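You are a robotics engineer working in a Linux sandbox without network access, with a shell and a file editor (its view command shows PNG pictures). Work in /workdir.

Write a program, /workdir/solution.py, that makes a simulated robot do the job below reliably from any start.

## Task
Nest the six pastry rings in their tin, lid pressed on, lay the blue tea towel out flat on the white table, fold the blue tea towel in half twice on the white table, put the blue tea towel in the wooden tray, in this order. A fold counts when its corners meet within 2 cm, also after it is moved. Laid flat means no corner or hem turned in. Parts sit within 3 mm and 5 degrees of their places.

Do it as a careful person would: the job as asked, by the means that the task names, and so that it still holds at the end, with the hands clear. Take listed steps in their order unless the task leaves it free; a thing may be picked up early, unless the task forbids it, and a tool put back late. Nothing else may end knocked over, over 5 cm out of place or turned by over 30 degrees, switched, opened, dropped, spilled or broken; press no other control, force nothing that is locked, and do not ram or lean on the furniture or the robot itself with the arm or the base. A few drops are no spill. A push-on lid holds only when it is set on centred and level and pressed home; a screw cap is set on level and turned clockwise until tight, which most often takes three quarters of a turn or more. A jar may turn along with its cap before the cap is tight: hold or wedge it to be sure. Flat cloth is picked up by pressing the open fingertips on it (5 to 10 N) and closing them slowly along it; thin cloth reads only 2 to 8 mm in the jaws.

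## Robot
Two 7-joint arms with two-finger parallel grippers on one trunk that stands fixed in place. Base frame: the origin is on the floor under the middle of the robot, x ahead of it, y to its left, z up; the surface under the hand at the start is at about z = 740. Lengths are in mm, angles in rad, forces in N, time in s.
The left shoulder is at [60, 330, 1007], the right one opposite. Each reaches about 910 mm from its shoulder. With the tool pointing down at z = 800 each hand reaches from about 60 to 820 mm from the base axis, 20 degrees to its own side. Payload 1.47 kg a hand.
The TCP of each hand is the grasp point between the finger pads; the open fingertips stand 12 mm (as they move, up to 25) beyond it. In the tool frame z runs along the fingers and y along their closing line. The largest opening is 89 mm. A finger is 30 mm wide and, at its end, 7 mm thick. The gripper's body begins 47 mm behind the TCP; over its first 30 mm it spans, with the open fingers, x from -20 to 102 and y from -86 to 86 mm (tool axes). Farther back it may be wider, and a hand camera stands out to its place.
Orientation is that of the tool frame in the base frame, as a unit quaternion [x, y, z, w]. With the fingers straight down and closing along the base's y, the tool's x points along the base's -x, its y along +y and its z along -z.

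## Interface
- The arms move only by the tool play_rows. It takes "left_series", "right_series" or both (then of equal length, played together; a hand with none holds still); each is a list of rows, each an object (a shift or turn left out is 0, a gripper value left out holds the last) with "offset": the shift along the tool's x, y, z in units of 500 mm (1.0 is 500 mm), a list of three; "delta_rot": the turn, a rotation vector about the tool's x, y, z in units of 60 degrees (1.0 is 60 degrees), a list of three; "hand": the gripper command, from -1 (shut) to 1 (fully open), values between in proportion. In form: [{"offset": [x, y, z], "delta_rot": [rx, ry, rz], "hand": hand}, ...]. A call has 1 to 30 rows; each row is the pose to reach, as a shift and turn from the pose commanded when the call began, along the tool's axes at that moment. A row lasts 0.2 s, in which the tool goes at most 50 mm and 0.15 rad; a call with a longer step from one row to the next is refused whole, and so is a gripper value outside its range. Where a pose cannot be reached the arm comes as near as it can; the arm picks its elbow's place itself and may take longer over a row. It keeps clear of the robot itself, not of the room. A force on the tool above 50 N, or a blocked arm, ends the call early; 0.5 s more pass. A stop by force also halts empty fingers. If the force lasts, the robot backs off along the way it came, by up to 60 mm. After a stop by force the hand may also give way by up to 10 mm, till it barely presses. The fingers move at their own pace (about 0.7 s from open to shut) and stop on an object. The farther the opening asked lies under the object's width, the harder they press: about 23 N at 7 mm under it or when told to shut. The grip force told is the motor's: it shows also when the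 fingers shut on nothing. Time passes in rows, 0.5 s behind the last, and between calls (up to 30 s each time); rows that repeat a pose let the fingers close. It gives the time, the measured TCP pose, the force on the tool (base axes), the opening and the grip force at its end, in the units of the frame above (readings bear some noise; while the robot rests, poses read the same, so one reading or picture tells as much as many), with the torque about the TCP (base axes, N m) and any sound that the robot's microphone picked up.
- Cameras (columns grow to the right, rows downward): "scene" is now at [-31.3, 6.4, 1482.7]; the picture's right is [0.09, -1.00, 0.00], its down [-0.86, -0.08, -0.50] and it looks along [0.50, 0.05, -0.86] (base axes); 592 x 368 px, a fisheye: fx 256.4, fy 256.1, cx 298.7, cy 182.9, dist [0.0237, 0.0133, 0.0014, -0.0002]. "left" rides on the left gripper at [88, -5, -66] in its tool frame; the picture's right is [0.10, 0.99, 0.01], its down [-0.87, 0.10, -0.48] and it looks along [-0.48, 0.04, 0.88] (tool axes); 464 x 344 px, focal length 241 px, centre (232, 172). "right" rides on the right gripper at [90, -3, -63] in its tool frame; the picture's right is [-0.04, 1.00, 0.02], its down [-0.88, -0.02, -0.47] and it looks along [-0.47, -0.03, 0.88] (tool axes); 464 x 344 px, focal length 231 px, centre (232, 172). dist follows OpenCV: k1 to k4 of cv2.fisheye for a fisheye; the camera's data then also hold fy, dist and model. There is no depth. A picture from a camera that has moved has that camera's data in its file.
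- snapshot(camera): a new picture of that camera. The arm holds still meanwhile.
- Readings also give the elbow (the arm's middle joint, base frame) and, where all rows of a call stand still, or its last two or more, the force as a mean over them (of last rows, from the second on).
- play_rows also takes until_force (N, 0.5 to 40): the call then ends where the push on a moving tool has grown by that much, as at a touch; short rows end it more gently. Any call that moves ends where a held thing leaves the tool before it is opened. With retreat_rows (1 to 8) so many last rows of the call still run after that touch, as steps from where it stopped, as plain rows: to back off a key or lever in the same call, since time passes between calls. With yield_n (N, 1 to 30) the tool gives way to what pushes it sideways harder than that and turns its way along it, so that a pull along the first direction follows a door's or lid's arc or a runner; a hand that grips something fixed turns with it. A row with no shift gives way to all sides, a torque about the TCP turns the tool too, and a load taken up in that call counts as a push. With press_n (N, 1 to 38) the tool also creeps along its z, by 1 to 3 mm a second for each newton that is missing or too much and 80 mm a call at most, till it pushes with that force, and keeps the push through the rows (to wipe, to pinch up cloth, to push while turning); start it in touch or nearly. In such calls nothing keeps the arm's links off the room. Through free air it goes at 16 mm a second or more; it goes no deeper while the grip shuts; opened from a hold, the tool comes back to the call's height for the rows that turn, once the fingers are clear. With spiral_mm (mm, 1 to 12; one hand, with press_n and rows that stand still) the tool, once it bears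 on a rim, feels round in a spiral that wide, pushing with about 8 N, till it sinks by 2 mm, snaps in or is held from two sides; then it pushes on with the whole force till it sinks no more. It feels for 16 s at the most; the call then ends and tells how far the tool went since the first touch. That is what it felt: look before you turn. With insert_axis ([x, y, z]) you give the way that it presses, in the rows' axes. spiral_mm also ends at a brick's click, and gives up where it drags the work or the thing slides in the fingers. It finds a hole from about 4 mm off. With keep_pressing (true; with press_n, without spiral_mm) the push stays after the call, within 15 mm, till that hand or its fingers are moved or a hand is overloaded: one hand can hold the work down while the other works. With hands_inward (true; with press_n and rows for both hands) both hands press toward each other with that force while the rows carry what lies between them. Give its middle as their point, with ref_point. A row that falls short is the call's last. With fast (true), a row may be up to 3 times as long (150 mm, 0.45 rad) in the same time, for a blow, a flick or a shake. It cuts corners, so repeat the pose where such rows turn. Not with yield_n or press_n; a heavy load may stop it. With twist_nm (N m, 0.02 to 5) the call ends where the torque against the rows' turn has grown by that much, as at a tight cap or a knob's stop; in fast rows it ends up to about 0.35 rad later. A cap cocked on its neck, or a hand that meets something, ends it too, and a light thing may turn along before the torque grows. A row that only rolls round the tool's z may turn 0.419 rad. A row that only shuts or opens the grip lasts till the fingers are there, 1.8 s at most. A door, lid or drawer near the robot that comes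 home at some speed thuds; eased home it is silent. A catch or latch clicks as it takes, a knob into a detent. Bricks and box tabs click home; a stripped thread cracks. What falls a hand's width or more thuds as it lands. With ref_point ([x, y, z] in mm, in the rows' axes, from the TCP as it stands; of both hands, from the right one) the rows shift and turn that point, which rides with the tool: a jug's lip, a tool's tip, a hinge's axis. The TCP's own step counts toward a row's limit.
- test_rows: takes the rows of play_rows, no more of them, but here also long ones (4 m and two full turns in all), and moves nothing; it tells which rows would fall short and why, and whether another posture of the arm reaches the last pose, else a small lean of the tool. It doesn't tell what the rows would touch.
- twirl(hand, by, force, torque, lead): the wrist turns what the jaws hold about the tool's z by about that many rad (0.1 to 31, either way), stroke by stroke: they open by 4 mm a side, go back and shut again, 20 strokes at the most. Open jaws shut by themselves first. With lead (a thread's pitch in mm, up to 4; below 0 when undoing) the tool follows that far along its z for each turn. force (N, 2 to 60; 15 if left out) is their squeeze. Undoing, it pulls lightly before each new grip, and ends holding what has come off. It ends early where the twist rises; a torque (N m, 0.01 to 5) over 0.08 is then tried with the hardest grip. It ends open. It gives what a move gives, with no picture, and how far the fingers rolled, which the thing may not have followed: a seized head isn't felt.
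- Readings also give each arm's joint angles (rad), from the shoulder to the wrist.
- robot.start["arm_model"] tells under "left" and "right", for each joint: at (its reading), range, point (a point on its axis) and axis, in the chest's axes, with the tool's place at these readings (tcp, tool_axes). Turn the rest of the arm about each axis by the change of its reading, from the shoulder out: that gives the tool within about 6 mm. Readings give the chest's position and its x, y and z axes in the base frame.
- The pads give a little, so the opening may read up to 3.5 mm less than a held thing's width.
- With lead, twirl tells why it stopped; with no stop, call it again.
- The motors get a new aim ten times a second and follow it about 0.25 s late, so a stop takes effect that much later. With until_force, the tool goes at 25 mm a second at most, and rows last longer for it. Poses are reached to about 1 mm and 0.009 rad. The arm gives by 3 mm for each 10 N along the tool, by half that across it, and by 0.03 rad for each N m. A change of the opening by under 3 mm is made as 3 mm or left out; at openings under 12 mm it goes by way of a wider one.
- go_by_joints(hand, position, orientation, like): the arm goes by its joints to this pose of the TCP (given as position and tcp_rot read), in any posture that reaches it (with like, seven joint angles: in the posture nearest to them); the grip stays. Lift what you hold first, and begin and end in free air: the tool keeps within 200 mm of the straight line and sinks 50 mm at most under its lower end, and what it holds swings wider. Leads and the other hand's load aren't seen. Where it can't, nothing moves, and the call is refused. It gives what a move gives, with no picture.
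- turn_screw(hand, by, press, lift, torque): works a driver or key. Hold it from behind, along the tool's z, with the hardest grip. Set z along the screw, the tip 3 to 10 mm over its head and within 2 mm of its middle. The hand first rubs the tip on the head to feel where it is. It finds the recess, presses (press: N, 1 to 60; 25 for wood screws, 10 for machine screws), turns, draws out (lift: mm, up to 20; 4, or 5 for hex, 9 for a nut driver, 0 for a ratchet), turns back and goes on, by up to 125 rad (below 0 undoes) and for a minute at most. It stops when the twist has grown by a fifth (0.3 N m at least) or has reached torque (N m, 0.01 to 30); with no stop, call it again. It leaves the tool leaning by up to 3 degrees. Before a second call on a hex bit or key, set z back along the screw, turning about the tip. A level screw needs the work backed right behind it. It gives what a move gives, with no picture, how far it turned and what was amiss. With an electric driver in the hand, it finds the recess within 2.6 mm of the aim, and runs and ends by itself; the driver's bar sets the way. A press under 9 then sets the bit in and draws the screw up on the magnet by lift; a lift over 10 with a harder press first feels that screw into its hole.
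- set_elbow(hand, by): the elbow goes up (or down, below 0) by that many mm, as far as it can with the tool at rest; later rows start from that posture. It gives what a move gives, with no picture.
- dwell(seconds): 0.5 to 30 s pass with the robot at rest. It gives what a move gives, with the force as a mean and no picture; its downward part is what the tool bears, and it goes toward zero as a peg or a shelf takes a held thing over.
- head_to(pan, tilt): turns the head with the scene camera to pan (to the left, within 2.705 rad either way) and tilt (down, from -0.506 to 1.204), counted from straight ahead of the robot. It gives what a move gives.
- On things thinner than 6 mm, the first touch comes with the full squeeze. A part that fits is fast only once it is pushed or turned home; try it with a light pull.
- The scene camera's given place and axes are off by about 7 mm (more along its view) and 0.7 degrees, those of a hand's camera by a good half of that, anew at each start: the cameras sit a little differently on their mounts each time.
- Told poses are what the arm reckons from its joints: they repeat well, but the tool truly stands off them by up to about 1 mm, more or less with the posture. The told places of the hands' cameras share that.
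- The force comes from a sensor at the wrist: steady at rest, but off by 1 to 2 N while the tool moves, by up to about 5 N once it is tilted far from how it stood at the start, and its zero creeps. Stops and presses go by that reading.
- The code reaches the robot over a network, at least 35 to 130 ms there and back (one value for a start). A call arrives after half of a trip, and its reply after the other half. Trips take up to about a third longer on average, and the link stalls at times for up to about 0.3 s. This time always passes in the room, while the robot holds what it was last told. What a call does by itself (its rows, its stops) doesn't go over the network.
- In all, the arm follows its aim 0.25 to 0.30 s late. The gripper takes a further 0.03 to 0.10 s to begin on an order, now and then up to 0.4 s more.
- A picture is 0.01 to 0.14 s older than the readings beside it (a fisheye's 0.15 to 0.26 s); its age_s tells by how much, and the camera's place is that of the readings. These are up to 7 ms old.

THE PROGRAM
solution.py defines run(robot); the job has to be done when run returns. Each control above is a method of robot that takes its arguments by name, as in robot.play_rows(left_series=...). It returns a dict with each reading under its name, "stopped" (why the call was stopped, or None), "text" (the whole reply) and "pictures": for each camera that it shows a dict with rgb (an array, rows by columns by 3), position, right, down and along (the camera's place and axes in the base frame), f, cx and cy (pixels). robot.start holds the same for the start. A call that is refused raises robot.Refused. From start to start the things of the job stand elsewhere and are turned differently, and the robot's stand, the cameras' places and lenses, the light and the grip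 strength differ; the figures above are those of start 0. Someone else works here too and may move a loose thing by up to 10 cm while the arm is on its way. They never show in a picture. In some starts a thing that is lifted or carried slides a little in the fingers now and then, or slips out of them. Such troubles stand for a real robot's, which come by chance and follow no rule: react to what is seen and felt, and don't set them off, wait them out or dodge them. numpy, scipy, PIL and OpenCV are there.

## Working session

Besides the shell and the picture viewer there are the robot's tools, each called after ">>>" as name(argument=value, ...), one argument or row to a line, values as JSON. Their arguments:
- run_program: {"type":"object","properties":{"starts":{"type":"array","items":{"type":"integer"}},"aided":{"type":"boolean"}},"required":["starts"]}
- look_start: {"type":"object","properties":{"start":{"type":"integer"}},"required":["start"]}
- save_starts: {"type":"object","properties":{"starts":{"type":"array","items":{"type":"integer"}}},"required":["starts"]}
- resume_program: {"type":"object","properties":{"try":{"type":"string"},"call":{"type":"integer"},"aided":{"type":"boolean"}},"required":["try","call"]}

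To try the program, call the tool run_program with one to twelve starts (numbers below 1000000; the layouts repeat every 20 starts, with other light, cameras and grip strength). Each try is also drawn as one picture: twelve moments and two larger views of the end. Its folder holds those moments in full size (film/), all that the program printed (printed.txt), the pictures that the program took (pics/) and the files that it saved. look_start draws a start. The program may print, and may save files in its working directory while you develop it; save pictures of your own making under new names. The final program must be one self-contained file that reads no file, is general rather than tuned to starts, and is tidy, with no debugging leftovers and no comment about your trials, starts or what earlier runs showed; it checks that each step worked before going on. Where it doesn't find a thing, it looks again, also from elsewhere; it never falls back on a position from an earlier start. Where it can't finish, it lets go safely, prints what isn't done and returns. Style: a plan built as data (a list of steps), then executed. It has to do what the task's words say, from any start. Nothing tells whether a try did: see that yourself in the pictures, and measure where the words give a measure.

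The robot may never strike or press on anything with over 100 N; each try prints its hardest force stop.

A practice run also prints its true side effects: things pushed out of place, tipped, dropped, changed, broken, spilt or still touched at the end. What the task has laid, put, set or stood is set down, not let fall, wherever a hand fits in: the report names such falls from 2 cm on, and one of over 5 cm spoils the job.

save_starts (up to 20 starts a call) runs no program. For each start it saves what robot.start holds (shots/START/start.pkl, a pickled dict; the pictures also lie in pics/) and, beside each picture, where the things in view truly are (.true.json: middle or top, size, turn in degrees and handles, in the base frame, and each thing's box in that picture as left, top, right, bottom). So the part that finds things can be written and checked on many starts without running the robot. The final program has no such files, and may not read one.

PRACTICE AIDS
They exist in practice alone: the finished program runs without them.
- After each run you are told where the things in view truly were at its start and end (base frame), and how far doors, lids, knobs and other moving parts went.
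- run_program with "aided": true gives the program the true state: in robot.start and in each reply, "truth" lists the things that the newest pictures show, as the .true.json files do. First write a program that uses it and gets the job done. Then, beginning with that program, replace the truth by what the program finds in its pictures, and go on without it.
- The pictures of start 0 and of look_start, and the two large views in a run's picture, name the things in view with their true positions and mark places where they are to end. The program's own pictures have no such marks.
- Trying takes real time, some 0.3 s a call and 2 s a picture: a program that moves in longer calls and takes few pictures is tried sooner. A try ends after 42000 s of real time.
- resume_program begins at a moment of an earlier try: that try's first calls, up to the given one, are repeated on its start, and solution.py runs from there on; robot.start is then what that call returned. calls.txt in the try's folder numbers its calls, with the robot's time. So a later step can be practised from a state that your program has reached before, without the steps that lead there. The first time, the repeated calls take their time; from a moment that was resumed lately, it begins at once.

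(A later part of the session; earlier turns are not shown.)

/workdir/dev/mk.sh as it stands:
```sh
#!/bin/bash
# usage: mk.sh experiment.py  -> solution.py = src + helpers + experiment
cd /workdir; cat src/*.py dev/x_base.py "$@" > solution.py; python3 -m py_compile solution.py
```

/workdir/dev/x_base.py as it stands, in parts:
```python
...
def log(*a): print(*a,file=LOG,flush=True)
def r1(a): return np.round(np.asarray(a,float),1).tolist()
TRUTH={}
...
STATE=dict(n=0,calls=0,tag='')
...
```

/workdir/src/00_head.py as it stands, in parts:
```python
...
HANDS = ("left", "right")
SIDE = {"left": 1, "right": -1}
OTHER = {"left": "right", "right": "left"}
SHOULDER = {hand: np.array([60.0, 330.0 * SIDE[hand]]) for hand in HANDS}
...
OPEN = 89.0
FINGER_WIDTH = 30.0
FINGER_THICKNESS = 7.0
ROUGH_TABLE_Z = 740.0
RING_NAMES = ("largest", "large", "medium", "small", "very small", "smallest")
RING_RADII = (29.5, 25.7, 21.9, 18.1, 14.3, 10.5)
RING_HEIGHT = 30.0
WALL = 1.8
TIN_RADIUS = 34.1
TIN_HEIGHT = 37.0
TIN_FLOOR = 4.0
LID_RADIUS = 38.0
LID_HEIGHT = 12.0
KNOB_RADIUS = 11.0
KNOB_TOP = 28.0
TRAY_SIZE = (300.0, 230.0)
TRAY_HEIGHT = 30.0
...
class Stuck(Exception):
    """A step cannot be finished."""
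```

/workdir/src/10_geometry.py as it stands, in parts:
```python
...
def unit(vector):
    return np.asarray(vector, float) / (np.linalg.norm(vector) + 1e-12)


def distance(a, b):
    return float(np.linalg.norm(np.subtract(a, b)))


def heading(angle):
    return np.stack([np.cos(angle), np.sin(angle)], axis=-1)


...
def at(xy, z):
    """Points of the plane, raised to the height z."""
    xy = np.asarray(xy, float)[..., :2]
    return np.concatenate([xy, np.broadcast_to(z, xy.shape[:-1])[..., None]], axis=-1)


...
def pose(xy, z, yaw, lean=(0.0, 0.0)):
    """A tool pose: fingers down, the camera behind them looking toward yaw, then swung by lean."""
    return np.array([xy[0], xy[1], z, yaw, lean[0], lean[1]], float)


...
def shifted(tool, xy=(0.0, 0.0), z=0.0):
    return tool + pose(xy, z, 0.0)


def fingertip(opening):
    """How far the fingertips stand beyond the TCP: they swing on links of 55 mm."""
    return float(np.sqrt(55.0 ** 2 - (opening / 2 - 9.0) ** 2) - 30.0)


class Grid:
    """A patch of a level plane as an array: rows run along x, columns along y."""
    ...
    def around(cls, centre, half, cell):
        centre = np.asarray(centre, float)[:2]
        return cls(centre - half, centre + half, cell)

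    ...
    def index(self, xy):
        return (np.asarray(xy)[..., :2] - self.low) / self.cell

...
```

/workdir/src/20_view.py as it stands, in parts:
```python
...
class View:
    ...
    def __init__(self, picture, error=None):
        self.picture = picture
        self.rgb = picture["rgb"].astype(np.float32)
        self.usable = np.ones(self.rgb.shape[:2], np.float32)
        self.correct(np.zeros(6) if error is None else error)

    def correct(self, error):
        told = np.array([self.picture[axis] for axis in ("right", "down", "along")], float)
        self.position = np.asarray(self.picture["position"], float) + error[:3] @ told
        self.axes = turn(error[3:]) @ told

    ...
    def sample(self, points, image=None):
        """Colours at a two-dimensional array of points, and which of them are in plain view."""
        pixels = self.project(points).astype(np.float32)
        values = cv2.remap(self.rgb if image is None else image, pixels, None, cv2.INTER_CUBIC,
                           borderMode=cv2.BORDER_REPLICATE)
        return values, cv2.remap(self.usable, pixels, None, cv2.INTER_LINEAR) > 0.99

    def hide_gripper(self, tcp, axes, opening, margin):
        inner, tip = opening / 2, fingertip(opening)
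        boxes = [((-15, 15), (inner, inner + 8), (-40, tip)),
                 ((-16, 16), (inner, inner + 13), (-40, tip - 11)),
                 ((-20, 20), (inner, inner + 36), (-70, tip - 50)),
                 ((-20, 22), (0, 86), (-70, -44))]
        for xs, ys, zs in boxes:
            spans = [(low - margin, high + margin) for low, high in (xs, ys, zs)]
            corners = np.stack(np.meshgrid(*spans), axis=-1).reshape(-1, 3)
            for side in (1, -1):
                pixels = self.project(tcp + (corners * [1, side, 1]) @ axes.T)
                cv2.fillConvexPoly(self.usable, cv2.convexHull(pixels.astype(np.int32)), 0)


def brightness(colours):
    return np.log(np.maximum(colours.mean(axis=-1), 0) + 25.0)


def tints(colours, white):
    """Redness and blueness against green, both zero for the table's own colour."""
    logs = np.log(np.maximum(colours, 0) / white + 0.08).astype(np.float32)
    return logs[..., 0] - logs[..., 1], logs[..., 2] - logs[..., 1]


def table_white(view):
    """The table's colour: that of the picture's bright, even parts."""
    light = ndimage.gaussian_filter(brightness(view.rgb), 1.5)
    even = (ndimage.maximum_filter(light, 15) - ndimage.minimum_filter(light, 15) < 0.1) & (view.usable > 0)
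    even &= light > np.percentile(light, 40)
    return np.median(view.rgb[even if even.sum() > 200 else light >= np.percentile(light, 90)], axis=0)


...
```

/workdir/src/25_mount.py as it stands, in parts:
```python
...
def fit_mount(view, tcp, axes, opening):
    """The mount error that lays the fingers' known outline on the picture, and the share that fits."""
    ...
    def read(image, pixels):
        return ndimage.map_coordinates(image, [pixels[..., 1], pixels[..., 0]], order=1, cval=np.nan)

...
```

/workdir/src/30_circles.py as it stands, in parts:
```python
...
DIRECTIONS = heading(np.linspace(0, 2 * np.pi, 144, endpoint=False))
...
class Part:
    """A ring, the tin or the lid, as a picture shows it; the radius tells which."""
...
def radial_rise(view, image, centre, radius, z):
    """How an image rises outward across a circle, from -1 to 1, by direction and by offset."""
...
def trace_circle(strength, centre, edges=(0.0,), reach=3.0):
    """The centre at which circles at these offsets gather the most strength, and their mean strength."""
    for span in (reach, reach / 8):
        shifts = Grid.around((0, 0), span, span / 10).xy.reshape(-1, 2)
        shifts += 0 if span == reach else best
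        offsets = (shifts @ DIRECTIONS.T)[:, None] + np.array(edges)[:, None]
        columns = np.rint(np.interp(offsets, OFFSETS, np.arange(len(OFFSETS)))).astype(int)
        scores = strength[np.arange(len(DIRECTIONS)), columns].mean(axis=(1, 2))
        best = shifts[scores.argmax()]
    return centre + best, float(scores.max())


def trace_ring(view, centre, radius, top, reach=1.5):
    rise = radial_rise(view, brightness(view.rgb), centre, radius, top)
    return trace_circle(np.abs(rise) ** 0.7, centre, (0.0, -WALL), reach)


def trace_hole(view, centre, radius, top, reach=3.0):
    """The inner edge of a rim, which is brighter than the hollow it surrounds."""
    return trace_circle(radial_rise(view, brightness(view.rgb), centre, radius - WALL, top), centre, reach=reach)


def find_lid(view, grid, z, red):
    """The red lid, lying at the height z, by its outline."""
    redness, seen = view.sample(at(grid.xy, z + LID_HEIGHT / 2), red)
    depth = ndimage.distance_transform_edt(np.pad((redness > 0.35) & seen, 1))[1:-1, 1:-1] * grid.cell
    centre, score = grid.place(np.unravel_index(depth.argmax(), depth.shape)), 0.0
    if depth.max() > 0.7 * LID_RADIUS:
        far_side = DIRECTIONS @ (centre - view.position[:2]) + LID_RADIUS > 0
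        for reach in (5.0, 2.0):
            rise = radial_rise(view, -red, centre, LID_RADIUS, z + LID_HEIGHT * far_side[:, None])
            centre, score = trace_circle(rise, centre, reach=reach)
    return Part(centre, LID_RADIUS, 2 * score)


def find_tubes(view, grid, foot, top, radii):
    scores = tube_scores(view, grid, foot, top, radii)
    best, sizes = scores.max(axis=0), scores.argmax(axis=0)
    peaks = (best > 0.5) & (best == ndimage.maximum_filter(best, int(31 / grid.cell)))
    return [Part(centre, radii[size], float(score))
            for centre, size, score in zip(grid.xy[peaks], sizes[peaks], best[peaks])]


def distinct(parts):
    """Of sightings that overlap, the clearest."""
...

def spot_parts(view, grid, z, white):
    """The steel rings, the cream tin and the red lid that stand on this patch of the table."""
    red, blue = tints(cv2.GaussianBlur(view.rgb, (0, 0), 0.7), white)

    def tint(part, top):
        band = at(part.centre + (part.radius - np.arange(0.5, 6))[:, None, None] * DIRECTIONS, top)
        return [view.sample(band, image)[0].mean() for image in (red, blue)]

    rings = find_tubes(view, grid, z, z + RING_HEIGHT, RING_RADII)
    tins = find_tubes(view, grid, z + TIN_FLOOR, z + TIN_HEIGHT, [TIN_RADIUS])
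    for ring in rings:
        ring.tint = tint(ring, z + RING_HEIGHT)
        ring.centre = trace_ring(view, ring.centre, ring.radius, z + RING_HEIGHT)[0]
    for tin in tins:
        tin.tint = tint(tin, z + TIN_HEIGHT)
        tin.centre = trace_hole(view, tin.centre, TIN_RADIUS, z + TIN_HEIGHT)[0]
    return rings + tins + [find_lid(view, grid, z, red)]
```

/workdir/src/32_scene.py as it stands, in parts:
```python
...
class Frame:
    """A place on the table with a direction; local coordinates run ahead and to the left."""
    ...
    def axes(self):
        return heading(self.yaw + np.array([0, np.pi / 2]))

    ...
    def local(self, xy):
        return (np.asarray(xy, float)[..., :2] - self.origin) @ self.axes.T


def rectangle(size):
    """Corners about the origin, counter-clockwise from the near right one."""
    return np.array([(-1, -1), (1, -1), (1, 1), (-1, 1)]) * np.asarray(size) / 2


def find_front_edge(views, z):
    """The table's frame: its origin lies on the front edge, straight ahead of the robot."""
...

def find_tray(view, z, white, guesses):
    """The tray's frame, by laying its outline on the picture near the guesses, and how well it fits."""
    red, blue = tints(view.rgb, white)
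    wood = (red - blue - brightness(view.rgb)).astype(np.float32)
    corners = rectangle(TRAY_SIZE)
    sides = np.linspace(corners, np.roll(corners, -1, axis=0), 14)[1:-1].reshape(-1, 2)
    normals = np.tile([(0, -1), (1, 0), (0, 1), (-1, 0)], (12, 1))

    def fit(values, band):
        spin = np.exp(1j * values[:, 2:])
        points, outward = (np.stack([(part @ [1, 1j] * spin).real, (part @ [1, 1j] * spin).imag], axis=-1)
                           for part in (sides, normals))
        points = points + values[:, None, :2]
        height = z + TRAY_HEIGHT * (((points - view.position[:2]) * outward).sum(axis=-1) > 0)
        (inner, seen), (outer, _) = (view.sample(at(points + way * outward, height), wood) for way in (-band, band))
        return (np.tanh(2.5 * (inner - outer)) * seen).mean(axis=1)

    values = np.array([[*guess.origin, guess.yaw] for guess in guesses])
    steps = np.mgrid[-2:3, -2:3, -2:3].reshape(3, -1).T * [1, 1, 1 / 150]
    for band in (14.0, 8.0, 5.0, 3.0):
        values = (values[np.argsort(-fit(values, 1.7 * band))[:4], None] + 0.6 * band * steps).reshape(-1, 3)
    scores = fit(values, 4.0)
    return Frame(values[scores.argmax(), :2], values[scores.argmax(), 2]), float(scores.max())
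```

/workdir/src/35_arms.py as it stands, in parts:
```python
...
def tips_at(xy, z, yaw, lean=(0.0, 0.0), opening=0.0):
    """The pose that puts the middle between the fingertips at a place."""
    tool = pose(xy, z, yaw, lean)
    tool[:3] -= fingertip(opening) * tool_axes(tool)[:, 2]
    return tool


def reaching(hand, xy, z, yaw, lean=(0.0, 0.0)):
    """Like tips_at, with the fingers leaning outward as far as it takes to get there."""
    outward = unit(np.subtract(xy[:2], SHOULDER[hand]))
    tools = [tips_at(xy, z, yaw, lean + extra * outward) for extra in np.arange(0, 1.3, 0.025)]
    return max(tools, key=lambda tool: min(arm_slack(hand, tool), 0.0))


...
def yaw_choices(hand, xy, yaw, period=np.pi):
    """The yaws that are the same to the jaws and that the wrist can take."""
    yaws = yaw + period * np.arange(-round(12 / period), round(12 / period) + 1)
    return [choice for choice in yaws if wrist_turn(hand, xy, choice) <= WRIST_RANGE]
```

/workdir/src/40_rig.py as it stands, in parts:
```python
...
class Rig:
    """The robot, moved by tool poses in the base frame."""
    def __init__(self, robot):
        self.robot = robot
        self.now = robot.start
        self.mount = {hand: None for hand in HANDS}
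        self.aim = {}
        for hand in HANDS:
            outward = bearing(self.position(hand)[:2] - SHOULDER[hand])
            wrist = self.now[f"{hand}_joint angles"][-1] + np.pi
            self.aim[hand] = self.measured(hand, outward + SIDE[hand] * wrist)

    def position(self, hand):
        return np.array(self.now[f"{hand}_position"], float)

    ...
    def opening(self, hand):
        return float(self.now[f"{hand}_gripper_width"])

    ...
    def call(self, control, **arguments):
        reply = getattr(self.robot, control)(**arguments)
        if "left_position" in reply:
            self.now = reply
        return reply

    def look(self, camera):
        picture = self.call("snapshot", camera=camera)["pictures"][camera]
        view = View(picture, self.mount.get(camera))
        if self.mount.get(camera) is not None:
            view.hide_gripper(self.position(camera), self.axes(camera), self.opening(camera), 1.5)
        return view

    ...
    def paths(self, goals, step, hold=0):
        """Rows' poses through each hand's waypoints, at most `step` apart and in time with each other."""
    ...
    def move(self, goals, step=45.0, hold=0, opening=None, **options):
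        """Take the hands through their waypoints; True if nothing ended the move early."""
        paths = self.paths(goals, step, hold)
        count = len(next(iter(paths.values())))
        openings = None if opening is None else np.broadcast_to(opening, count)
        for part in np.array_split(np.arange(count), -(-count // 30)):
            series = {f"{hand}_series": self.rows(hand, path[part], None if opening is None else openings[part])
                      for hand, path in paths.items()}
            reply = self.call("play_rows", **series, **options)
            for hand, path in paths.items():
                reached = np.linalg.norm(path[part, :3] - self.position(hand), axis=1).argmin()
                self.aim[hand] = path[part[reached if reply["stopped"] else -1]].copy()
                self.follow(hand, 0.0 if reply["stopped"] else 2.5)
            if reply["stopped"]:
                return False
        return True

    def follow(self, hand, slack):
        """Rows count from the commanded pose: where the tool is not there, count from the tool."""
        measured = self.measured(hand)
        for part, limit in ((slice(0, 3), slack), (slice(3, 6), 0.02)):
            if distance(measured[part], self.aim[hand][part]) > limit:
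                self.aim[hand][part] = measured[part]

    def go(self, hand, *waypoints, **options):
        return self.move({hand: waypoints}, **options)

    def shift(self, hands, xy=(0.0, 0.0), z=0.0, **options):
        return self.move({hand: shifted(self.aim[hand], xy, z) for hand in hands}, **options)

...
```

View /workdir/view/a.png

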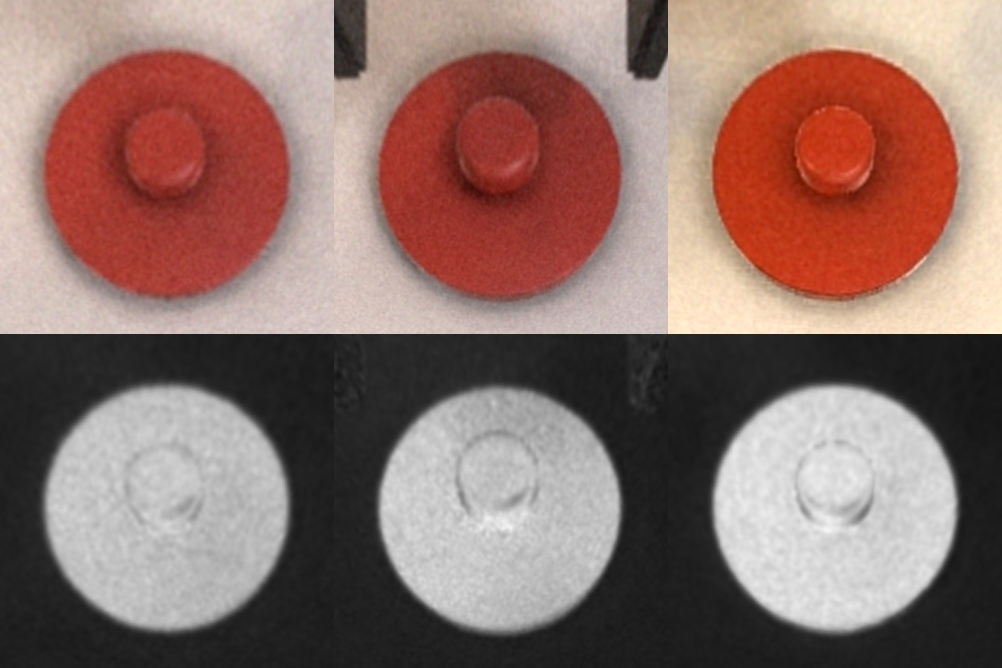

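```bash
cd /workdir && python3 - <<'E'
h=open('src/00_head.py').read()
h=h.replace('LID_RADIUS = 38.0\nLID_HEIGHT = 12.0\n','LID_RADIUS = 37.0\nLID_HEIGHT = 9.0\nLID_SEAT = 30.0  # the height of the lid\'s lower edge on the closed tin\n').replace('KNOB_TOP = 28.0\n','KNOB_TOP = 28.0\n')
open('src/00_head.py','w').write(h)

s=open('src/30_circles.py').read()
s=s[:s.index('def spot_parts')]+'''def spot_parts(view, grid, z):
    """The steel rings, the cream tin and the red lid that stand on this patch of the table."""
    red, blue = view.tints()

    def off_colour(part, top, expected):
        band = at(part.centre + (part.radius - np.arange(0.5, 6))[:, None, None] * DIRECTIONS, top)
        return max(distance([view.sample(band, image)[0].mean() for image in (red, blue)], expected) - 0.08, 0)

    rings = find_tubes(view, grid, z, z + RING_HEIGHT, RING_RADII)
    tins = find_tubes(view, grid, z + TIN_FLOOR, z + TIN_HEIGHT, [TIN_RADIUS])
    for ring in rings:
        ring.centre = trace_ring(view, ring.centre, ring.radius, z + RING_HEIGHT)[0]
        ring.score -= 2.5 * off_colour(ring, z + RING_HEIGHT, (-0.02, 0.02))
    for tin in tins:
        tin.centre, rim = trace_tin(view, tin.centre, z)
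        tin.score += rim - 0.3 - 4 * off_colour(tin, z + TIN_HEIGHT, (0.04, -0.12))
    return distinct([part for part in rings + tins + [find_lid(view, grid, z)] if part.score > 0.65])


'''
s=s.replace(s[s.index('def trace_hole'):s.index('def find_lid')],'''def trace_tin(view, centre, z, reach=3.0):
    """The tin by its rim, which is brighter than the hollow it surrounds."""
    rise = radial_rise(view, brightness(view.rgb), centre, TIN_RADIUS - WALL, z + TIN_HEIGHT)
    return trace_circle(rise, centre, reach=reach)


def trace_nested(view, centre, radius, floor):
    """The innermost ring in the tin, by its bluish top and by its wall against the dark floor."""
    logs = np.log(view.rgb + 25)
    steel = logs[..., 2] - 0.5 * logs[..., 0]
    far_side = DIRECTIONS @ unit(centre - view.position[:2]) > 0.2
    for reach in (min(6.0, TIN_RADIUS - WALL - radius), 1.5):
        inner, outer = (radial_rise(view, steel, centre, edge, floor + RING_HEIGHT) for edge in (radius - WALL, radius))
        foot = radial_rise(view, brightness(view.rgb), centre, radius - WALL, floor) * far_side[:, None]
        centre, score = trace_circle(np.minimum(inner, -outer) / 2 + (inner - outer) / 4 + foot, centre, reach=reach)
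    return centre, score


''')
s=s.replace('def find_lid(view, grid, z, red):\n    """The red lid, lying at the height z, by its outline."""\n','def find_lid(view, grid, z):\n    """The red lid, lying at the height z, by its outline."""\n    red, _ = view.tints()\n')
s=s.replace('''    for span in (reach, reach / 8):
        shifts = Grid.around((0, 0), span, span / 10).xy.reshape(-1, 2)
        shifts += 0 if span == reach else best
''','''    best = np.zeros(2)
    for span in (reach, reach / 8):
        shifts = Grid.around(best, span, span / 10).xy.reshape(-1, 2)
''')
open('src/30_circles.py','w').write(s)

v=open('src/20_view.py').read()
v=v.replace(v[v.index('def tints'):v.index('def table_white')],'')
v=v.replace('''        self.correct(np.zeros(6) if error is None else error)
''','''        self.white = None
        self.correct(np.zeros(6) if error is None else error)
''')
v=v.replace('''    def hide_gripper''','''    def tints(self):
        """Images of redness and blueness against green, both zero for the table's own colour."""
        white = table_white(self) if self.white is None else self.white
        logs = np.log(cv2.GaussianBlur(self.rgb, (0, 0), 0.7) / white + 0.08).astype(np.float32)
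        return logs[..., 0] - logs[..., 1], logs[..., 2] - logs[..., 1]

    def hide_gripper''')
open('src/20_view.py','w').write(v)

s=open('src/32_scene.py').read()
s=s.replace('def find_tray(view, z, white, guesses)','def find_tray(view, z, guesses)').replace('tints(view.rgb, white)','view.tints()')
open('src/32_scene.py','w').write(s)

r=open('src/40_rig.py').read()
r=r.replace('''        self.mount = {hand: None for hand in HANDS}
''','''        self.mount = {}
        self.white = {}
''').replace('''        if self.mount.get(camera) is not None:
''','''        view.white = self.white.get(camera)
        if camera in self.mount:
''').replace('''            for hand, path in paths.items():
                reached = np.linalg.norm(path[part, :3] - self.position(hand), axis=1).argmin()
                self.aim[hand] = path[part[reached if reply["stopped"] else -1]].copy()
                self.follow(hand, 0.0 if reply["stopped"] else 2.5)
            if reply["stopped"]:
                return False
''','''            early = reply["stopped"] or "out of reach" in reply["text"]
            for hand, path in paths.items():
                reached = np.linalg.norm(path[part, :3] - self.position(hand), axis=1).argmin()
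                self.aim[hand] = path[part[reached if early else -1]].copy()
                self.follow(hand, 0.0 if early else 2.5)
            if early:
                return False
''')
open('src/40_rig.py','w').write(r)
E
cat > src/50_bench.py <<'E'
# ---------------------------------------------------------------- getting to know the table

SWEEPS = ((90, 240), (170, 350), (20, 290))  # depths behind the front edge at which the hands look
CLEAR = 115.0  # a TCP this far over the table passes over everything on it


class Bench:
    """The table and where things stand on it."""

    def __init__(self, robot):
        self.rig = Rig(robot)
        self.z = ROUGH_TABLE_Z
        self.grid = Grid((150, -750), (1050, 750), 5.0)
        self.cloth = np.zeros(self.grid.shape, bool)
        self.table = self.tray = None
        self.parts = []

    def travel(self, goals, **options):
        """Go to these poses over the things on the table."""
        ways = {}
        for hand, goal in goals.items():
            ways[hand] = np.array([self.rig.aim[hand], goal, goal])
            ways[hand][:2, 2] = np.maximum(ways[hand][:2, 2], self.z + CLEAR)
        if not self.rig.move(ways, **options):
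            raise Stuck("an arm did not get to its place")

    def park(self, *hands):
        goals = {hand: pose((250, 480 * SIDE[hand]), 1080, SIDE[hand] * np.pi / 2) for hand in hands}
        if any(distance(self.rig.aim[hand][:3], goals[hand][:3]) > 20 for hand in hands):
            self.travel(goals, opening=OPEN)

    def sweep(self, depths):
        """Pictures from both hands as they pass along the table."""
        views = {hand: [] for hand in HANDS}
        for depth, way in zip(depths, (1, -1)):
            for middle in (155, 5, -145)[::way]:
                self.rig.move({hand: reaching(hand, self.table.place((depth, middle + 175 * SIDE[hand])),
                                              self.z + 175, SIDE[hand] * np.pi / 2) for hand in HANDS}, hold=1)
                for hand in HANDS:
                    views[hand].append(self.rig.look(hand))
        return views

    def calibrate(self):
        """Find how the hand cameras sit, from their own fingers against the table."""
        fits = {hand: [] for hand in HANDS}
        for depth, middle in ((90, 155), (90, 5), (180, 80), (240, -60)):
            self.travel({hand: pose(self.table.place((depth, middle + 175 * SIDE[hand])), self.z + 200,
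                                    SIDE[hand] * np.pi / 2) for hand in HANDS}, opening=OPEN)
            for hand in HANDS:
                view = self.rig.look(hand)
                fits[hand].append(fit_mount(view, self.rig.position(hand), self.rig.axes(hand), self.rig.opening(hand)))
                self.rig.mount[hand] = max(fits[hand], key=lambda fit: fit[1])[0]
            if all(max(share for _, share in fits[hand]) > 0.9 for hand in HANDS):
                break

    def note(self, views):
        """Take stock of the parts and of the cloths in a sweep's pictures."""
        parts, votes = [], np.zeros(self.grid.shape)
        for view in views["left"] + views["right"]:
            below = view.position[:2] + 110 * unit(view.axes[2, :2])
            parts += spot_parts(view, Grid.around(below, 230, 1.0), self.z)
            red, blue = view.tints()
            dyed, seen = view.sample(at(self.grid.xy, self.z + 20), np.maximum(blue, 0) - red)
            votes += np.where(dyed > 0.22, 1.0, -1.0) * seen
        self.parts = [part for part in distinct(parts) if self.table.local(part.centre)[0] > -20]
        self.cloth = ndimage.binary_opening(ndimage.binary_closing(votes > 0, iterations=3), iterations=2)
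        self.cloth &= self.table.local(self.grid.xy)[..., 0] > 30

    def room(self, xy, without=None):
        """How far places lie from the cloths, the tray and the parts."""
        xy = np.asarray(xy)
        gaps = [self.grid.sample(ndimage.distance_transform_edt(~self.cloth) * self.grid.cell, xy),
                (np.abs(self.tray.local(xy)) - np.divide(TRAY_SIZE, 2)).max(axis=-1)]
        gaps += [np.linalg.norm(xy - part.centre, axis=-1) - part.radius for part in self.parts if part is not without]
        return np.min(gaps, axis=0)

    def bare_spot(self):
        """A free place on the table that both hands reach."""
        xy = self.grid.xy.reshape(-1, 2)
        stretch = np.max([np.linalg.norm(xy - SHOULDER[hand], axis=1) for hand in HANDS], axis=0)
        room = np.minimum(self.room(xy), self.table.local(xy)[:, 0] - 10)
        return xy[np.argmax(np.minimum(room, 90) - 0.02 * stretch - np.maximum(stretch - EASY_REACH + 20, 0))]

    def touch_table(self):
        rig, spot = self.rig, self.bare_spot()
        self.park("right")
        self.travel({"left": tips_at(spot, self.z + 50, np.pi / 2)}, opening=0)
        for rise, step in ((0, 5.0), (4, 1.0)):
            rig.shift(["left"], z=rise)
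            if rig.go("left", tips_at(spot, self.z - 25, np.pi / 2), step=step, until_force=3):
                raise Stuck("the table was not felt")
        felt = rig.position("left")[2] - fingertip(0)
        if abs(felt - self.z) > 18:
            raise Stuck("something lay where the table was to be felt")
        self.z = felt

    def find_tray(self):
        """The tray, roughly from the head and then closely from the right hand."""
        guesses = [Frame(self.table.place((depth, side)), self.table.yaw + yaw) for depth in range(140, 540, 20)
                   for side in range(-800, 200, 20) for yaw in (-0.3, -0.15, 0, 0.15, 0.3)]
        self.park(*HANDS)
        rough, _ = find_tray(self.rig.look("scene"), self.z, guesses)
        self.travel({"right": reaching("right", rough.place((-20, 20)), self.z + 260, rough.yaw - np.pi / 2)})
        self.tray, score = find_tray(self.rig.look("right"), self.z, [rough])
        if score < 0.45:
            raise Stuck("the tray was not found")

    def explore(self):
        self.rig.call("head_to", pan=0.0, tilt=0.9)
        self.park(*HANDS)
        self.table = find_front_edge([self.rig.look("scene")], self.z)
        self.find_tray()
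        self.calibrate()
        views = self.sweep(SWEEPS[0])
        self.rig.white = {hand: np.median([table_white(view) for view in views[hand]], axis=0) for hand in HANDS}
        self.note(views)
        self.touch_table()
        self.table = find_front_edge(views["left"] + views["right"], self.z)
        self.note(views)


E
cat > src/60_tin.py <<'E'
# ---------------------------------------------------------------- the rings and the lid

GRIP_DEPTH = 9.0
CARRY = 45.0  # a carried part's lower edge, over the table
AHEAD = 50.0  # the TCP stands this far beyond a part that its camera looks at
TIN_YAW = np.pi / 2
CENTRED = 1.9


class TinWork:
    """Nests the rings and closes the tin. The left hand does it; the right one hands over far parts."""

    def __init__(self, bench):
        self.bench, self.rig = bench, bench.rig
        self.tin = None
        self.hollow = np.zeros(2)  # the innermost ring's centre, from the tin's

    def grip_yaw(self, hand, part):
        """The yaw at which the fingers, and the camera's view, are freest of the part's neighbours."""
        half = grip_radius(part.radius)
        fingers = [(x, side * (half + y)) for x in (-15, 0, 15) for y in (2, 10, 22) for side in (1, -1)]
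        yaws = np.array(yaw_choices(hand, part.centre, self.rig.aim[hand][3], np.pi / 12))
        room = self.bench.room([Frame(part.centre, yaw).place(fingers + [(-half - 30, 0)]) for yaw in yaws], part)
        room = np.minimum(room, 12)
        return yaws[np.argmax(room.min(axis=1) + room.mean(axis=1) - np.abs(yaws - self.rig.aim[hand][3]))]

    def inspect(self, part):
        """Look at a part from close by: the part as it is now, and the hand that stands over it."""
        bench = self.bench
        for _ in range(3):
            near = distance(part.centre, SHOULDER["left"]) < EASY_REACH or part.centre[1] > 0
            hand = "left" if near or part.radius == TIN_RADIUS else "right"
            yaw = TIN_YAW if part.radius == TIN_RADIUS else self.grip_yaw(hand, part)
            bench.park(OTHER[hand])
            bench.travel({hand: reaching(hand, part.centre + 0.7 * AHEAD * heading(yaw), bench.z + 90, yaw)}, opening=OPEN)
            expected = part
            seen = spot_parts(self.rig.look(hand), Grid.around(expected.centre, 150, 0.7), bench.z)
            part = min(seen, key=lambda other: distance(other.centre, expected.centre), default=None)
            bench.parts = seen + [old for old in bench.parts if old is not expected and all(
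                distance(old.centre, new.centre) > 0.8 * (old.radius + new.radius) for new in seen)]
            if part is None or distance(part.centre, expected.centre) > 40:
                break
            if distance(part.centre, expected.centre) < 8 and part.radius == expected.radius:
                return part, hand
        return None, None

    def locate(self, radius):
        """The part with this radius, and the hand over it; the table is searched again if it has gone."""
        bench = self.bench
        for depths in (None, *SWEEPS):
            if depths:
                bench.park(*HANDS)
                bench.note(bench.sweep(depths))
            tried = []
            for _ in range(4):
                likely = [part for part in bench.parts if abs(part.radius - radius) < 5
                          and all(distance(part.centre, place) > 15 for place in tried)]
                if likely:
                    best = max(likely, key=lambda part: part.score - 0.15 * abs(part.radius - radius))
                    tried.append(best.centre)
                    part, hand = self.inspect(best)
                    if part and part.radius == radius:
                        return part, hand
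        raise Stuck("a part was not found")

    def holding(self, hand, radius):
        return -4.5 < self.rig.opening(hand) - 2 * grip_radius(radius) < 2.5

    def grip_pose(self, radius, xy, lift, yaw):
        """The pose that holds a part with its lower edge this far over the table."""
        top = KNOB_TOP if radius == LID_RADIUS else RING_HEIGHT
        return tips_at(xy, self.bench.z + lift + top - GRIP_DEPTH, yaw, opening=2 * grip_radius(radius))

    def pick(self, hand, part):
        rig, width = self.rig, 2 * grip_radius(part.radius)
        grip = self.grip_pose(part.radius, part.centre, 0, rig.aim[hand][3])
        rig.go(hand, shifted(grip, z=60), shifted(grip, z=GRIP_DEPTH + 16), step=25, opening=width + 13)
        if not rig.go(hand, grip, step=5, until_force=6):
            raise Stuck("the fingers met something beside a part")
        rig.grip([hand], width - 8)
        rig.go(hand, shifted(grip, z=CARRY), step=20)
        if not self.holding(hand, part.radius):
            raise Stuck("a part was not in the grip")

    def carry(self, hand, part, xy, yaw):
        """Carry a part low over the table, round the cloths and away from the edge."""
        bench, start, goal = self.bench, self.rig.aim[hand], self.grip_pose(part.radius, xy, CARRY, yaw)
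        bends = Grid.around((start + goal) / 2, 180, 30).xy.reshape(-1, 2)
        ways = np.concatenate([np.linspace(start[:2], bends, 15), np.linspace(bends, goal[:2], 15)])
        gaps = bench.grid.sample(ndimage.distance_transform_edt(~bench.cloth) * bench.grid.cell, ways)
        crowded = np.maximum(part.radius + 25 - np.minimum(gaps, bench.table.local(ways)[..., 0]), 0).sum(axis=0)
        bend = (start + goal) / 2
        bend[:2] = bends[np.argmin(crowded + np.linalg.norm(np.diff(ways, axis=0), axis=-1).sum(axis=0))]
        arrived = self.rig.go(hand, bend, goal, step=30, hold=1)
        part.centre = self.rig.position(hand)[:2]
        if not (arrived and self.holding(hand, part.radius)):
            raise Stuck("a part did not arrive in the grip")

    def set_down(self, hand, part):
        rig, spot = self.rig, self.bench.bare_spot()
        self.carry(hand, part, spot, SIDE[hand] * np.pi / 2)
        rig.shift([hand], z=-CARRY - 1, step=4, until_force=3)
        rig.grip([hand], 2 * grip_radius(part.radius) + 13)
        rig.shift([hand], z=60)

    def fetch(self, radius):
        """Bring a part over the tin in the left hand."""
        self.tin = self.tin or self.locate(TIN_RADIUS)[0]
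        part, hand = self.locate(radius)
        self.pick(hand, part)
        if hand == "right":
            self.set_down(hand, part)
            return self.fetch(radius)
        self.carry(hand, part, self.tin.centre + AHEAD * heading(TIN_YAW), TIN_YAW)
        centre, score = trace_tin(self.rig.look(hand), self.tin.centre, self.bench.z, 4.0)
        if score < 0.33:
            self.set_down(hand, part)
            raise Stuck("the tin was no longer in its place")
        self.tin.centre = centre
        return part

    def lower_into_tin(self, part, entry, seat, lift, slack):
        """Let a part in at one place and down to another; if it jams, put it back on the table."""
        rig = self.rig
        over, inside, down = (self.grip_pose(part.radius, xy, height, TIN_YAW) for xy, height in
                              ((entry, TIN_HEIGHT + 5), (entry, max(lift, RING_HEIGHT - 2)), (seat, lift)))
        rig.go("left", shifted(over, z=3), step=25)
        rig.follow("left", 0.0)
        rig.go("left", over, inside, down, step=3, until_force=4)
        if not self.holding("left", part.radius):
            raise Stuck("a part left the grip over the tin")
        if rig.position("left")[2] > down[2] + slack:
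            rig.go("left", shifted(over, z=3), step=20)
            self.set_down("left", part)
            raise Stuck("a part did not go into its place")
        self.bench.parts.remove(part)

    def look_at_tin(self):
        place = self.tin.centre + AHEAD * heading(TIN_YAW)
        self.rig.go("left", shifted(self.rig.aim["left"], z=20), pose(place, self.bench.z + 95, TIN_YAW), step=30, hold=1)
        return self.rig.look("left")

    def measure_nested(self, radius):
        """Whether this ring stands on the tin's floor; notes where."""
        view = self.look_at_tin()
        self.tin.centre, _ = trace_tin(view, self.tin.centre, self.bench.z, 5.0)
        centre, score = trace_nested(view, self.tin.centre, radius, self.bench.z + TIN_FLOOR)
        if score > 0.34:
            self.hollow = centre - self.tin.centre
        return score > 0.34

    def centre_ring(self, radius):
        """Dip a corner of the shut fingers into the innermost ring and push it to the middle."""
        tilt, depth, ahead = 0.75, 3.0, heading(TIN_YAW)
        section = Frame(np.zeros(2), TIN_YAW).place(rectangle((2 * depth, 2 * FINGER_THICKNESS)))
        push = -unit(self.hollow)
        reach = min(np.sqrt((corner @ push) ** 2 + (radius - WALL) ** 2 - corner @ corner) - corner @ push
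                    for corner in section)

        def corner_at(offset, z):
            middle = self.tin.centre + offset + FINGER_WIDTH / 2 * np.cos(tilt) * -ahead
            top = self.bench.z + TIN_FLOOR + RING_HEIGHT
            return tips_at(middle, top + z + FINGER_WIDTH / 2 * np.sin(tilt), TIN_YAW, -tilt * ahead)

        self.rig.go("left", corner_at(self.hollow, 25), corner_at(self.hollow, 8), opening=0)
        self.rig.follow("left", 0.0)
        self.rig.go("left", corner_at(self.hollow, -depth), corner_at(reach * push, -depth), step=2, until_force=4)
        self.rig.go("left", corner_at((reach - 1) * push, 25), step=15)

    def nest(self, radius):
        if self.tin is None:
            self.tin, _ = self.locate(TIN_RADIUS)
            nested = self.measure_nested(radius)
        else:
            nested = False
        if not nested:
            ring = self.fetch(radius)
            entry = self.tin.centre + self.hollow
            seat = entry - self.hollow * min(1.0, 1.0 / (np.linalg.norm(self.hollow) + 1e-9))
            fits = np.hypot(radius + 3.5 + FINGER_THICKNESS, FINGER_WIDTH / 2) < TIN_RADIUS - WALL
            tips = 1.0 + (TIN_FLOOR + RING_HEIGHT if fits else TIN_HEIGHT)
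            self.lower_into_tin(ring, entry, seat, tips + GRIP_DEPTH - RING_HEIGHT, 8.0)
            self.rig.grip(["left"], 2 * radius + 5)
        for _ in range(4):
            if not self.measure_nested(radius):
                raise Stuck("the ring does not stand in the tin")
            if np.linalg.norm(self.hollow) < CENTRED:
                return
            self.centre_ring(radius)
        raise Stuck("the ring stays off centre")

    def close(self):
        rig, lid = self.rig, self.fetch(LID_RADIUS)
        self.lower_into_tin(lid, self.tin.centre, self.tin.centre, LID_SEAT, 4.0)
        rig.shift(["left"], hold=9, press_n=38)
        if "snap" not in rig.now["text"]:
            rig.shift(["left"], z=20, step=10)
            self.bench.parts.append(lid)
            self.set_down("left", lid)
            raise Stuck("the lid did not snap on")
        rig.grip(["left"], 45)
        rig.shift(["left"], z=60)


def grip_radius(radius):
    return KNOB_RADIUS if radius == LID_RADIUS else radius


E
sed -i 's/^REACH = 680.0 .*/EASY_REACH = 630.0  # from the shoulder, seen from above, with the tool pointing down/' src/00_head.py
cat > dev/y_base.py <<'E'
import inspect as _insp, traceback
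def _fmt(x):
    if isinstance(x,Part): return 'Part(%s r%.0f %.2f)'%(r1(x.centre),x.radius,x.score)
    if isinstance(x,Frame): return 'Frame(%s %.1f)'%(r1(x.origin),np.degrees(x.yaw))
    if isinstance(x,np.ndarray): return str(r1(x)) if x.size<13 else 'array%s'%(x.shape,)
    if isinstance(x,(float,np.floating)): return '%.2f'%x
    if isinstance(x,(tuple,list)): return '('+', '.join(map(_fmt,x[:12]))+')'
    if isinstance(x,dict): return '{'+', '.join(k+':'+_fmt(v) for k,v in x.items())+'}'
    if isinstance(x,(View,Grid)) or hasattr(x,'rig'): return '.'
    return str(x)[:300]
def traced(f,name,after=None):
    def w(*a,**k):
        old=STATE['tag']; STATE['tag']=name
        try: r=f(*a,**k)
        finally: STATE['tag']=old
        log('<',name,_fmt(a),'->',_fmt(r),after(*a) if after else ''); return r
    return w
def trace(cls,*names,after=None):
    for n in names:
        if cls is None: globals()[n]=traced(globals()[n],n,after)
        else: setattr(cls,n,traced(getattr(cls,n),n,after))
def tintruth(*a):
    if 'ring tin' not in TRUTH: return ''
    c=np.array(TRUTH['ring tin']['centre'])
    return 'TRUE tin %s '%c[:2]+' '.join('%s%s/%s'%(k[:7],(np.array(t['centre'])-c).astype(int),t.get('tilt')) for k,t in TRUTH.items() if ('pastry' in k or 'lid' in k) and distance(t['centre'][:2],c[:2])<45)
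trace(Bench,'touch_table','find_tray','note','calibrate',after=lambda b,*a:_fmt((b.z,b.table,b.tray,b.parts)))
trace(TinWork,'inspect','pick','set_down','centre_ring','lower_into_tin')
trace(TinWork,'measure_nested','fetch',after=lambda t,*a:_fmt((t.tin,t.hollow))+tintruth())
trace(None,'trace_nested','fit_mount','find_tray')
E
cat > dev/y1.py <<'E'
def run(robot):
    b=Bench(robot); t=TinWork(b)
    for name,f in [('explore',b.explore)]+[(n,lambda r=r:t.nest(r)) for n,r in zip(RING_NAMES,RING_RADII)]+[('lid',t.close)]:
        for k in range(4):
            try: log('STEP',name); f(); break
            except Stuck as e: log('STUCK',e); print('STUCK',name,e); t.tin=None
        else: return
    t.look_at_tin(); print(tintruth(),STATE['calls'],b.z,TRUTH['white table']['top'][2]); b.park(*HANDS)
E
dev/mk.sh dev/y_base.py dev/y1.py
```

```text
(no output)
```

>>> run_program(
  starts=[3,1],
  aided=true,
)

```text
start 3: the program ran to its end; ended at 254 s after 160 calls; force stops 0; side effects: none; picture: runs/028_start3/film.png
truly, at the start (base frame, mm): smallest pastry ring middle [644.0, 36.0, 750.0], turned -161.0 degrees; very small pastry ring middle [348.0, 234.0, 750.0], turned -179.0 degrees; small pastry ring middle [403.0, 197.0, 750.0], turned -147.0 degrees; medium pastry ring middle [417.0, -45.0, 750.0], turned 40.0 degrees; large pastry ring middle [375.0, -262.0, 750.0], turned 9.0 degrees; largest pastry ring middle [452.0, -274.0, 750.0], turned -81.0 degrees; tin lid middle [428.0, 104.0, 749.0], turned -98.0 degrees; blue tea towel middle [574.0, -76.0, 758.0], its own corners [[654.0, 28.0, 736.0], [672.0, -65.0, 748.0], [457.0, -170.0, 736.0], [617.0, -34.0, 781.0]], 20% lying open; white table top [621.0, 264.0,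 735.0], turned -85.0 degrees; linen tray top [575.0, -458.0, 741.0], turned -86.0 degrees; ring tin middle [527.0, 166.0, 754.0], turned -84.0 degrees; green t-shirt middle [497.0, 435.0, 764.0], its own corners (two of the hem, then the upper outer ends) [[553.0, 381.0, 737.0], [462.0, 411.0, 736.0], [555.0, 499.0, 736.0], [542.0, 455.0, 772.0]], the middle of its top edge [531.0, 463.0, 764.0], 22% lying open; wooden tray middle [575.0, -458.0, 750.0], turned -86.0 degrees
truly, at the end (base frame, mm): tin lid middle [530.0, 164.0, 779.0], turned -98.0 degrees; blue tea towel middle [574.0, -76.0, 757.0], its own corners [[653.0, 28.0, 736.0], [672.0, -65.0, 748.0], [457.0, -170.0, 736.0], [616.0, -33.0, 779.0]], 20% lying open; white table top [621.0, 264.0, 735.0], turned -85.0 degrees; linen tray top [575.0, -458.0, 741.0], turned -86.0 degrees; green t-shirt middle [497.0, 435.0, 764.0], its own corners (two of the hem, then the upper outer ends) [[553.0, 381.0, 737.0], [462.0, 411.0, 736.0], [555.0, 499.0, 736.0], [542.0, 455.0, 772.0]], the middle of its top edge [531.0, 463.0, 764.0], 22% lying open
TRUE tin [530. 164.] smalles[ 0 -1  0]/0 very sm[0 1 0]/0 small p[ 0 -1  0]/0 medium [-1 -1  0]/0 large p[0 0 0]/0 largest[0 0 0]/0 tin lid[ 0  0 25]/0 159 735.3413601349979 735.0

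start 1: the program ran to its end; ended at 187 s after 131 calls; force stops 0; side effects: none; picture: runs/028_start1/film.png
truly, at the start (base frame, mm): smallest pastry ring middle [216.0, -105.0, 762.0], turned 157.0 degrees; very small pastry ring middle [342.0, 108.0, 762.0], turned 133.0 degrees; small pastry ring middle [484.0, 111.0, 762.0], turned -119.0 degrees; medium pastry ring middle [306.0, -34.0, 762.0], turned 166.0 degrees; large pastry ring middle [354.0, 206.0, 762.0], turned -99.0 degrees; largest pastry ring middle [328.0, -202.0, 762.0], turned -94.0 degrees; tin lid middle [383.0, 297.0, 761.0], turned -33.0 degrees; blue tea towel middle [469.0, -25.0, 771.0], its own corners [[562.0, 70.0, 749.0], [576.0, -19.0, 748.0], [366.0, -115.0, 748.0], [527.0, 20.0, 790.0]], 18% lying open; white table top [580.0, 320.0, 747.0], turned -94.0 degrees; linen tray top [425.0, -375.0, 753.0], turned -96.0 degrees; ring tin middle [486.0, 218.0, 766.0], turned -150.0 degrees; wooden tray middle [425.0, -375.0, 762.0], turned -96.0 degrees; green t-shirt middle [484.0, 508.0, 775.0], its own corners (two of the hem, then the upper outer ends) [[531.0, 447.0, 749.0], [446.0, 490.0, 748.0], [551.0, 562.0, 748.0], [532.0, 521.0, 783.0]], the middle of its top edge [522.0, 530.0, 776.0], 22% lying open
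truly, at the end (base frame, mm): tin lid middle [492.0, 219.0, 791.0], turned -32.0 degrees; blue tea towel middle [469.0, -25.0, 771.0], its own corners [[562.0, 70.0, 749.0], [576.0, -19.0, 748.0], [366.0, -115.0, 748.0], [527.0, 20.0, 790.0]], 18% lying open; white table top [580.0, 320.0, 747.0], turned -94.0 degrees; linen tray top [425.0, -375.0, 753.0], turned -96.0 degrees; wooden tray middle [425.0, -375.0, 762.0], turned -96.0 degrees; green t-shirt middle [484.0, 508.0, 775.0], its own corners (two of the hem, then the upper outer ends) [[531.0, 447.0, 749.0], [446.0, 490.0, 748.0], [551.0, 562.0, 748.0], [532.0, 521.0, 783.0]], the middle of its top edge [522.0, 530.0, 776.0], 22% lying open
TRUE tin [492. 219.] smalles[-1  0  0]/0 very sm[0 1 0]/0 small p[-1  2  0]/0 medium [0 0 0]/0 large p[1 0 0]/0 largest[ 0 -1  0]/0 tin lid[ 0  0 25]/0 130 748.0413601349978 747.0
```

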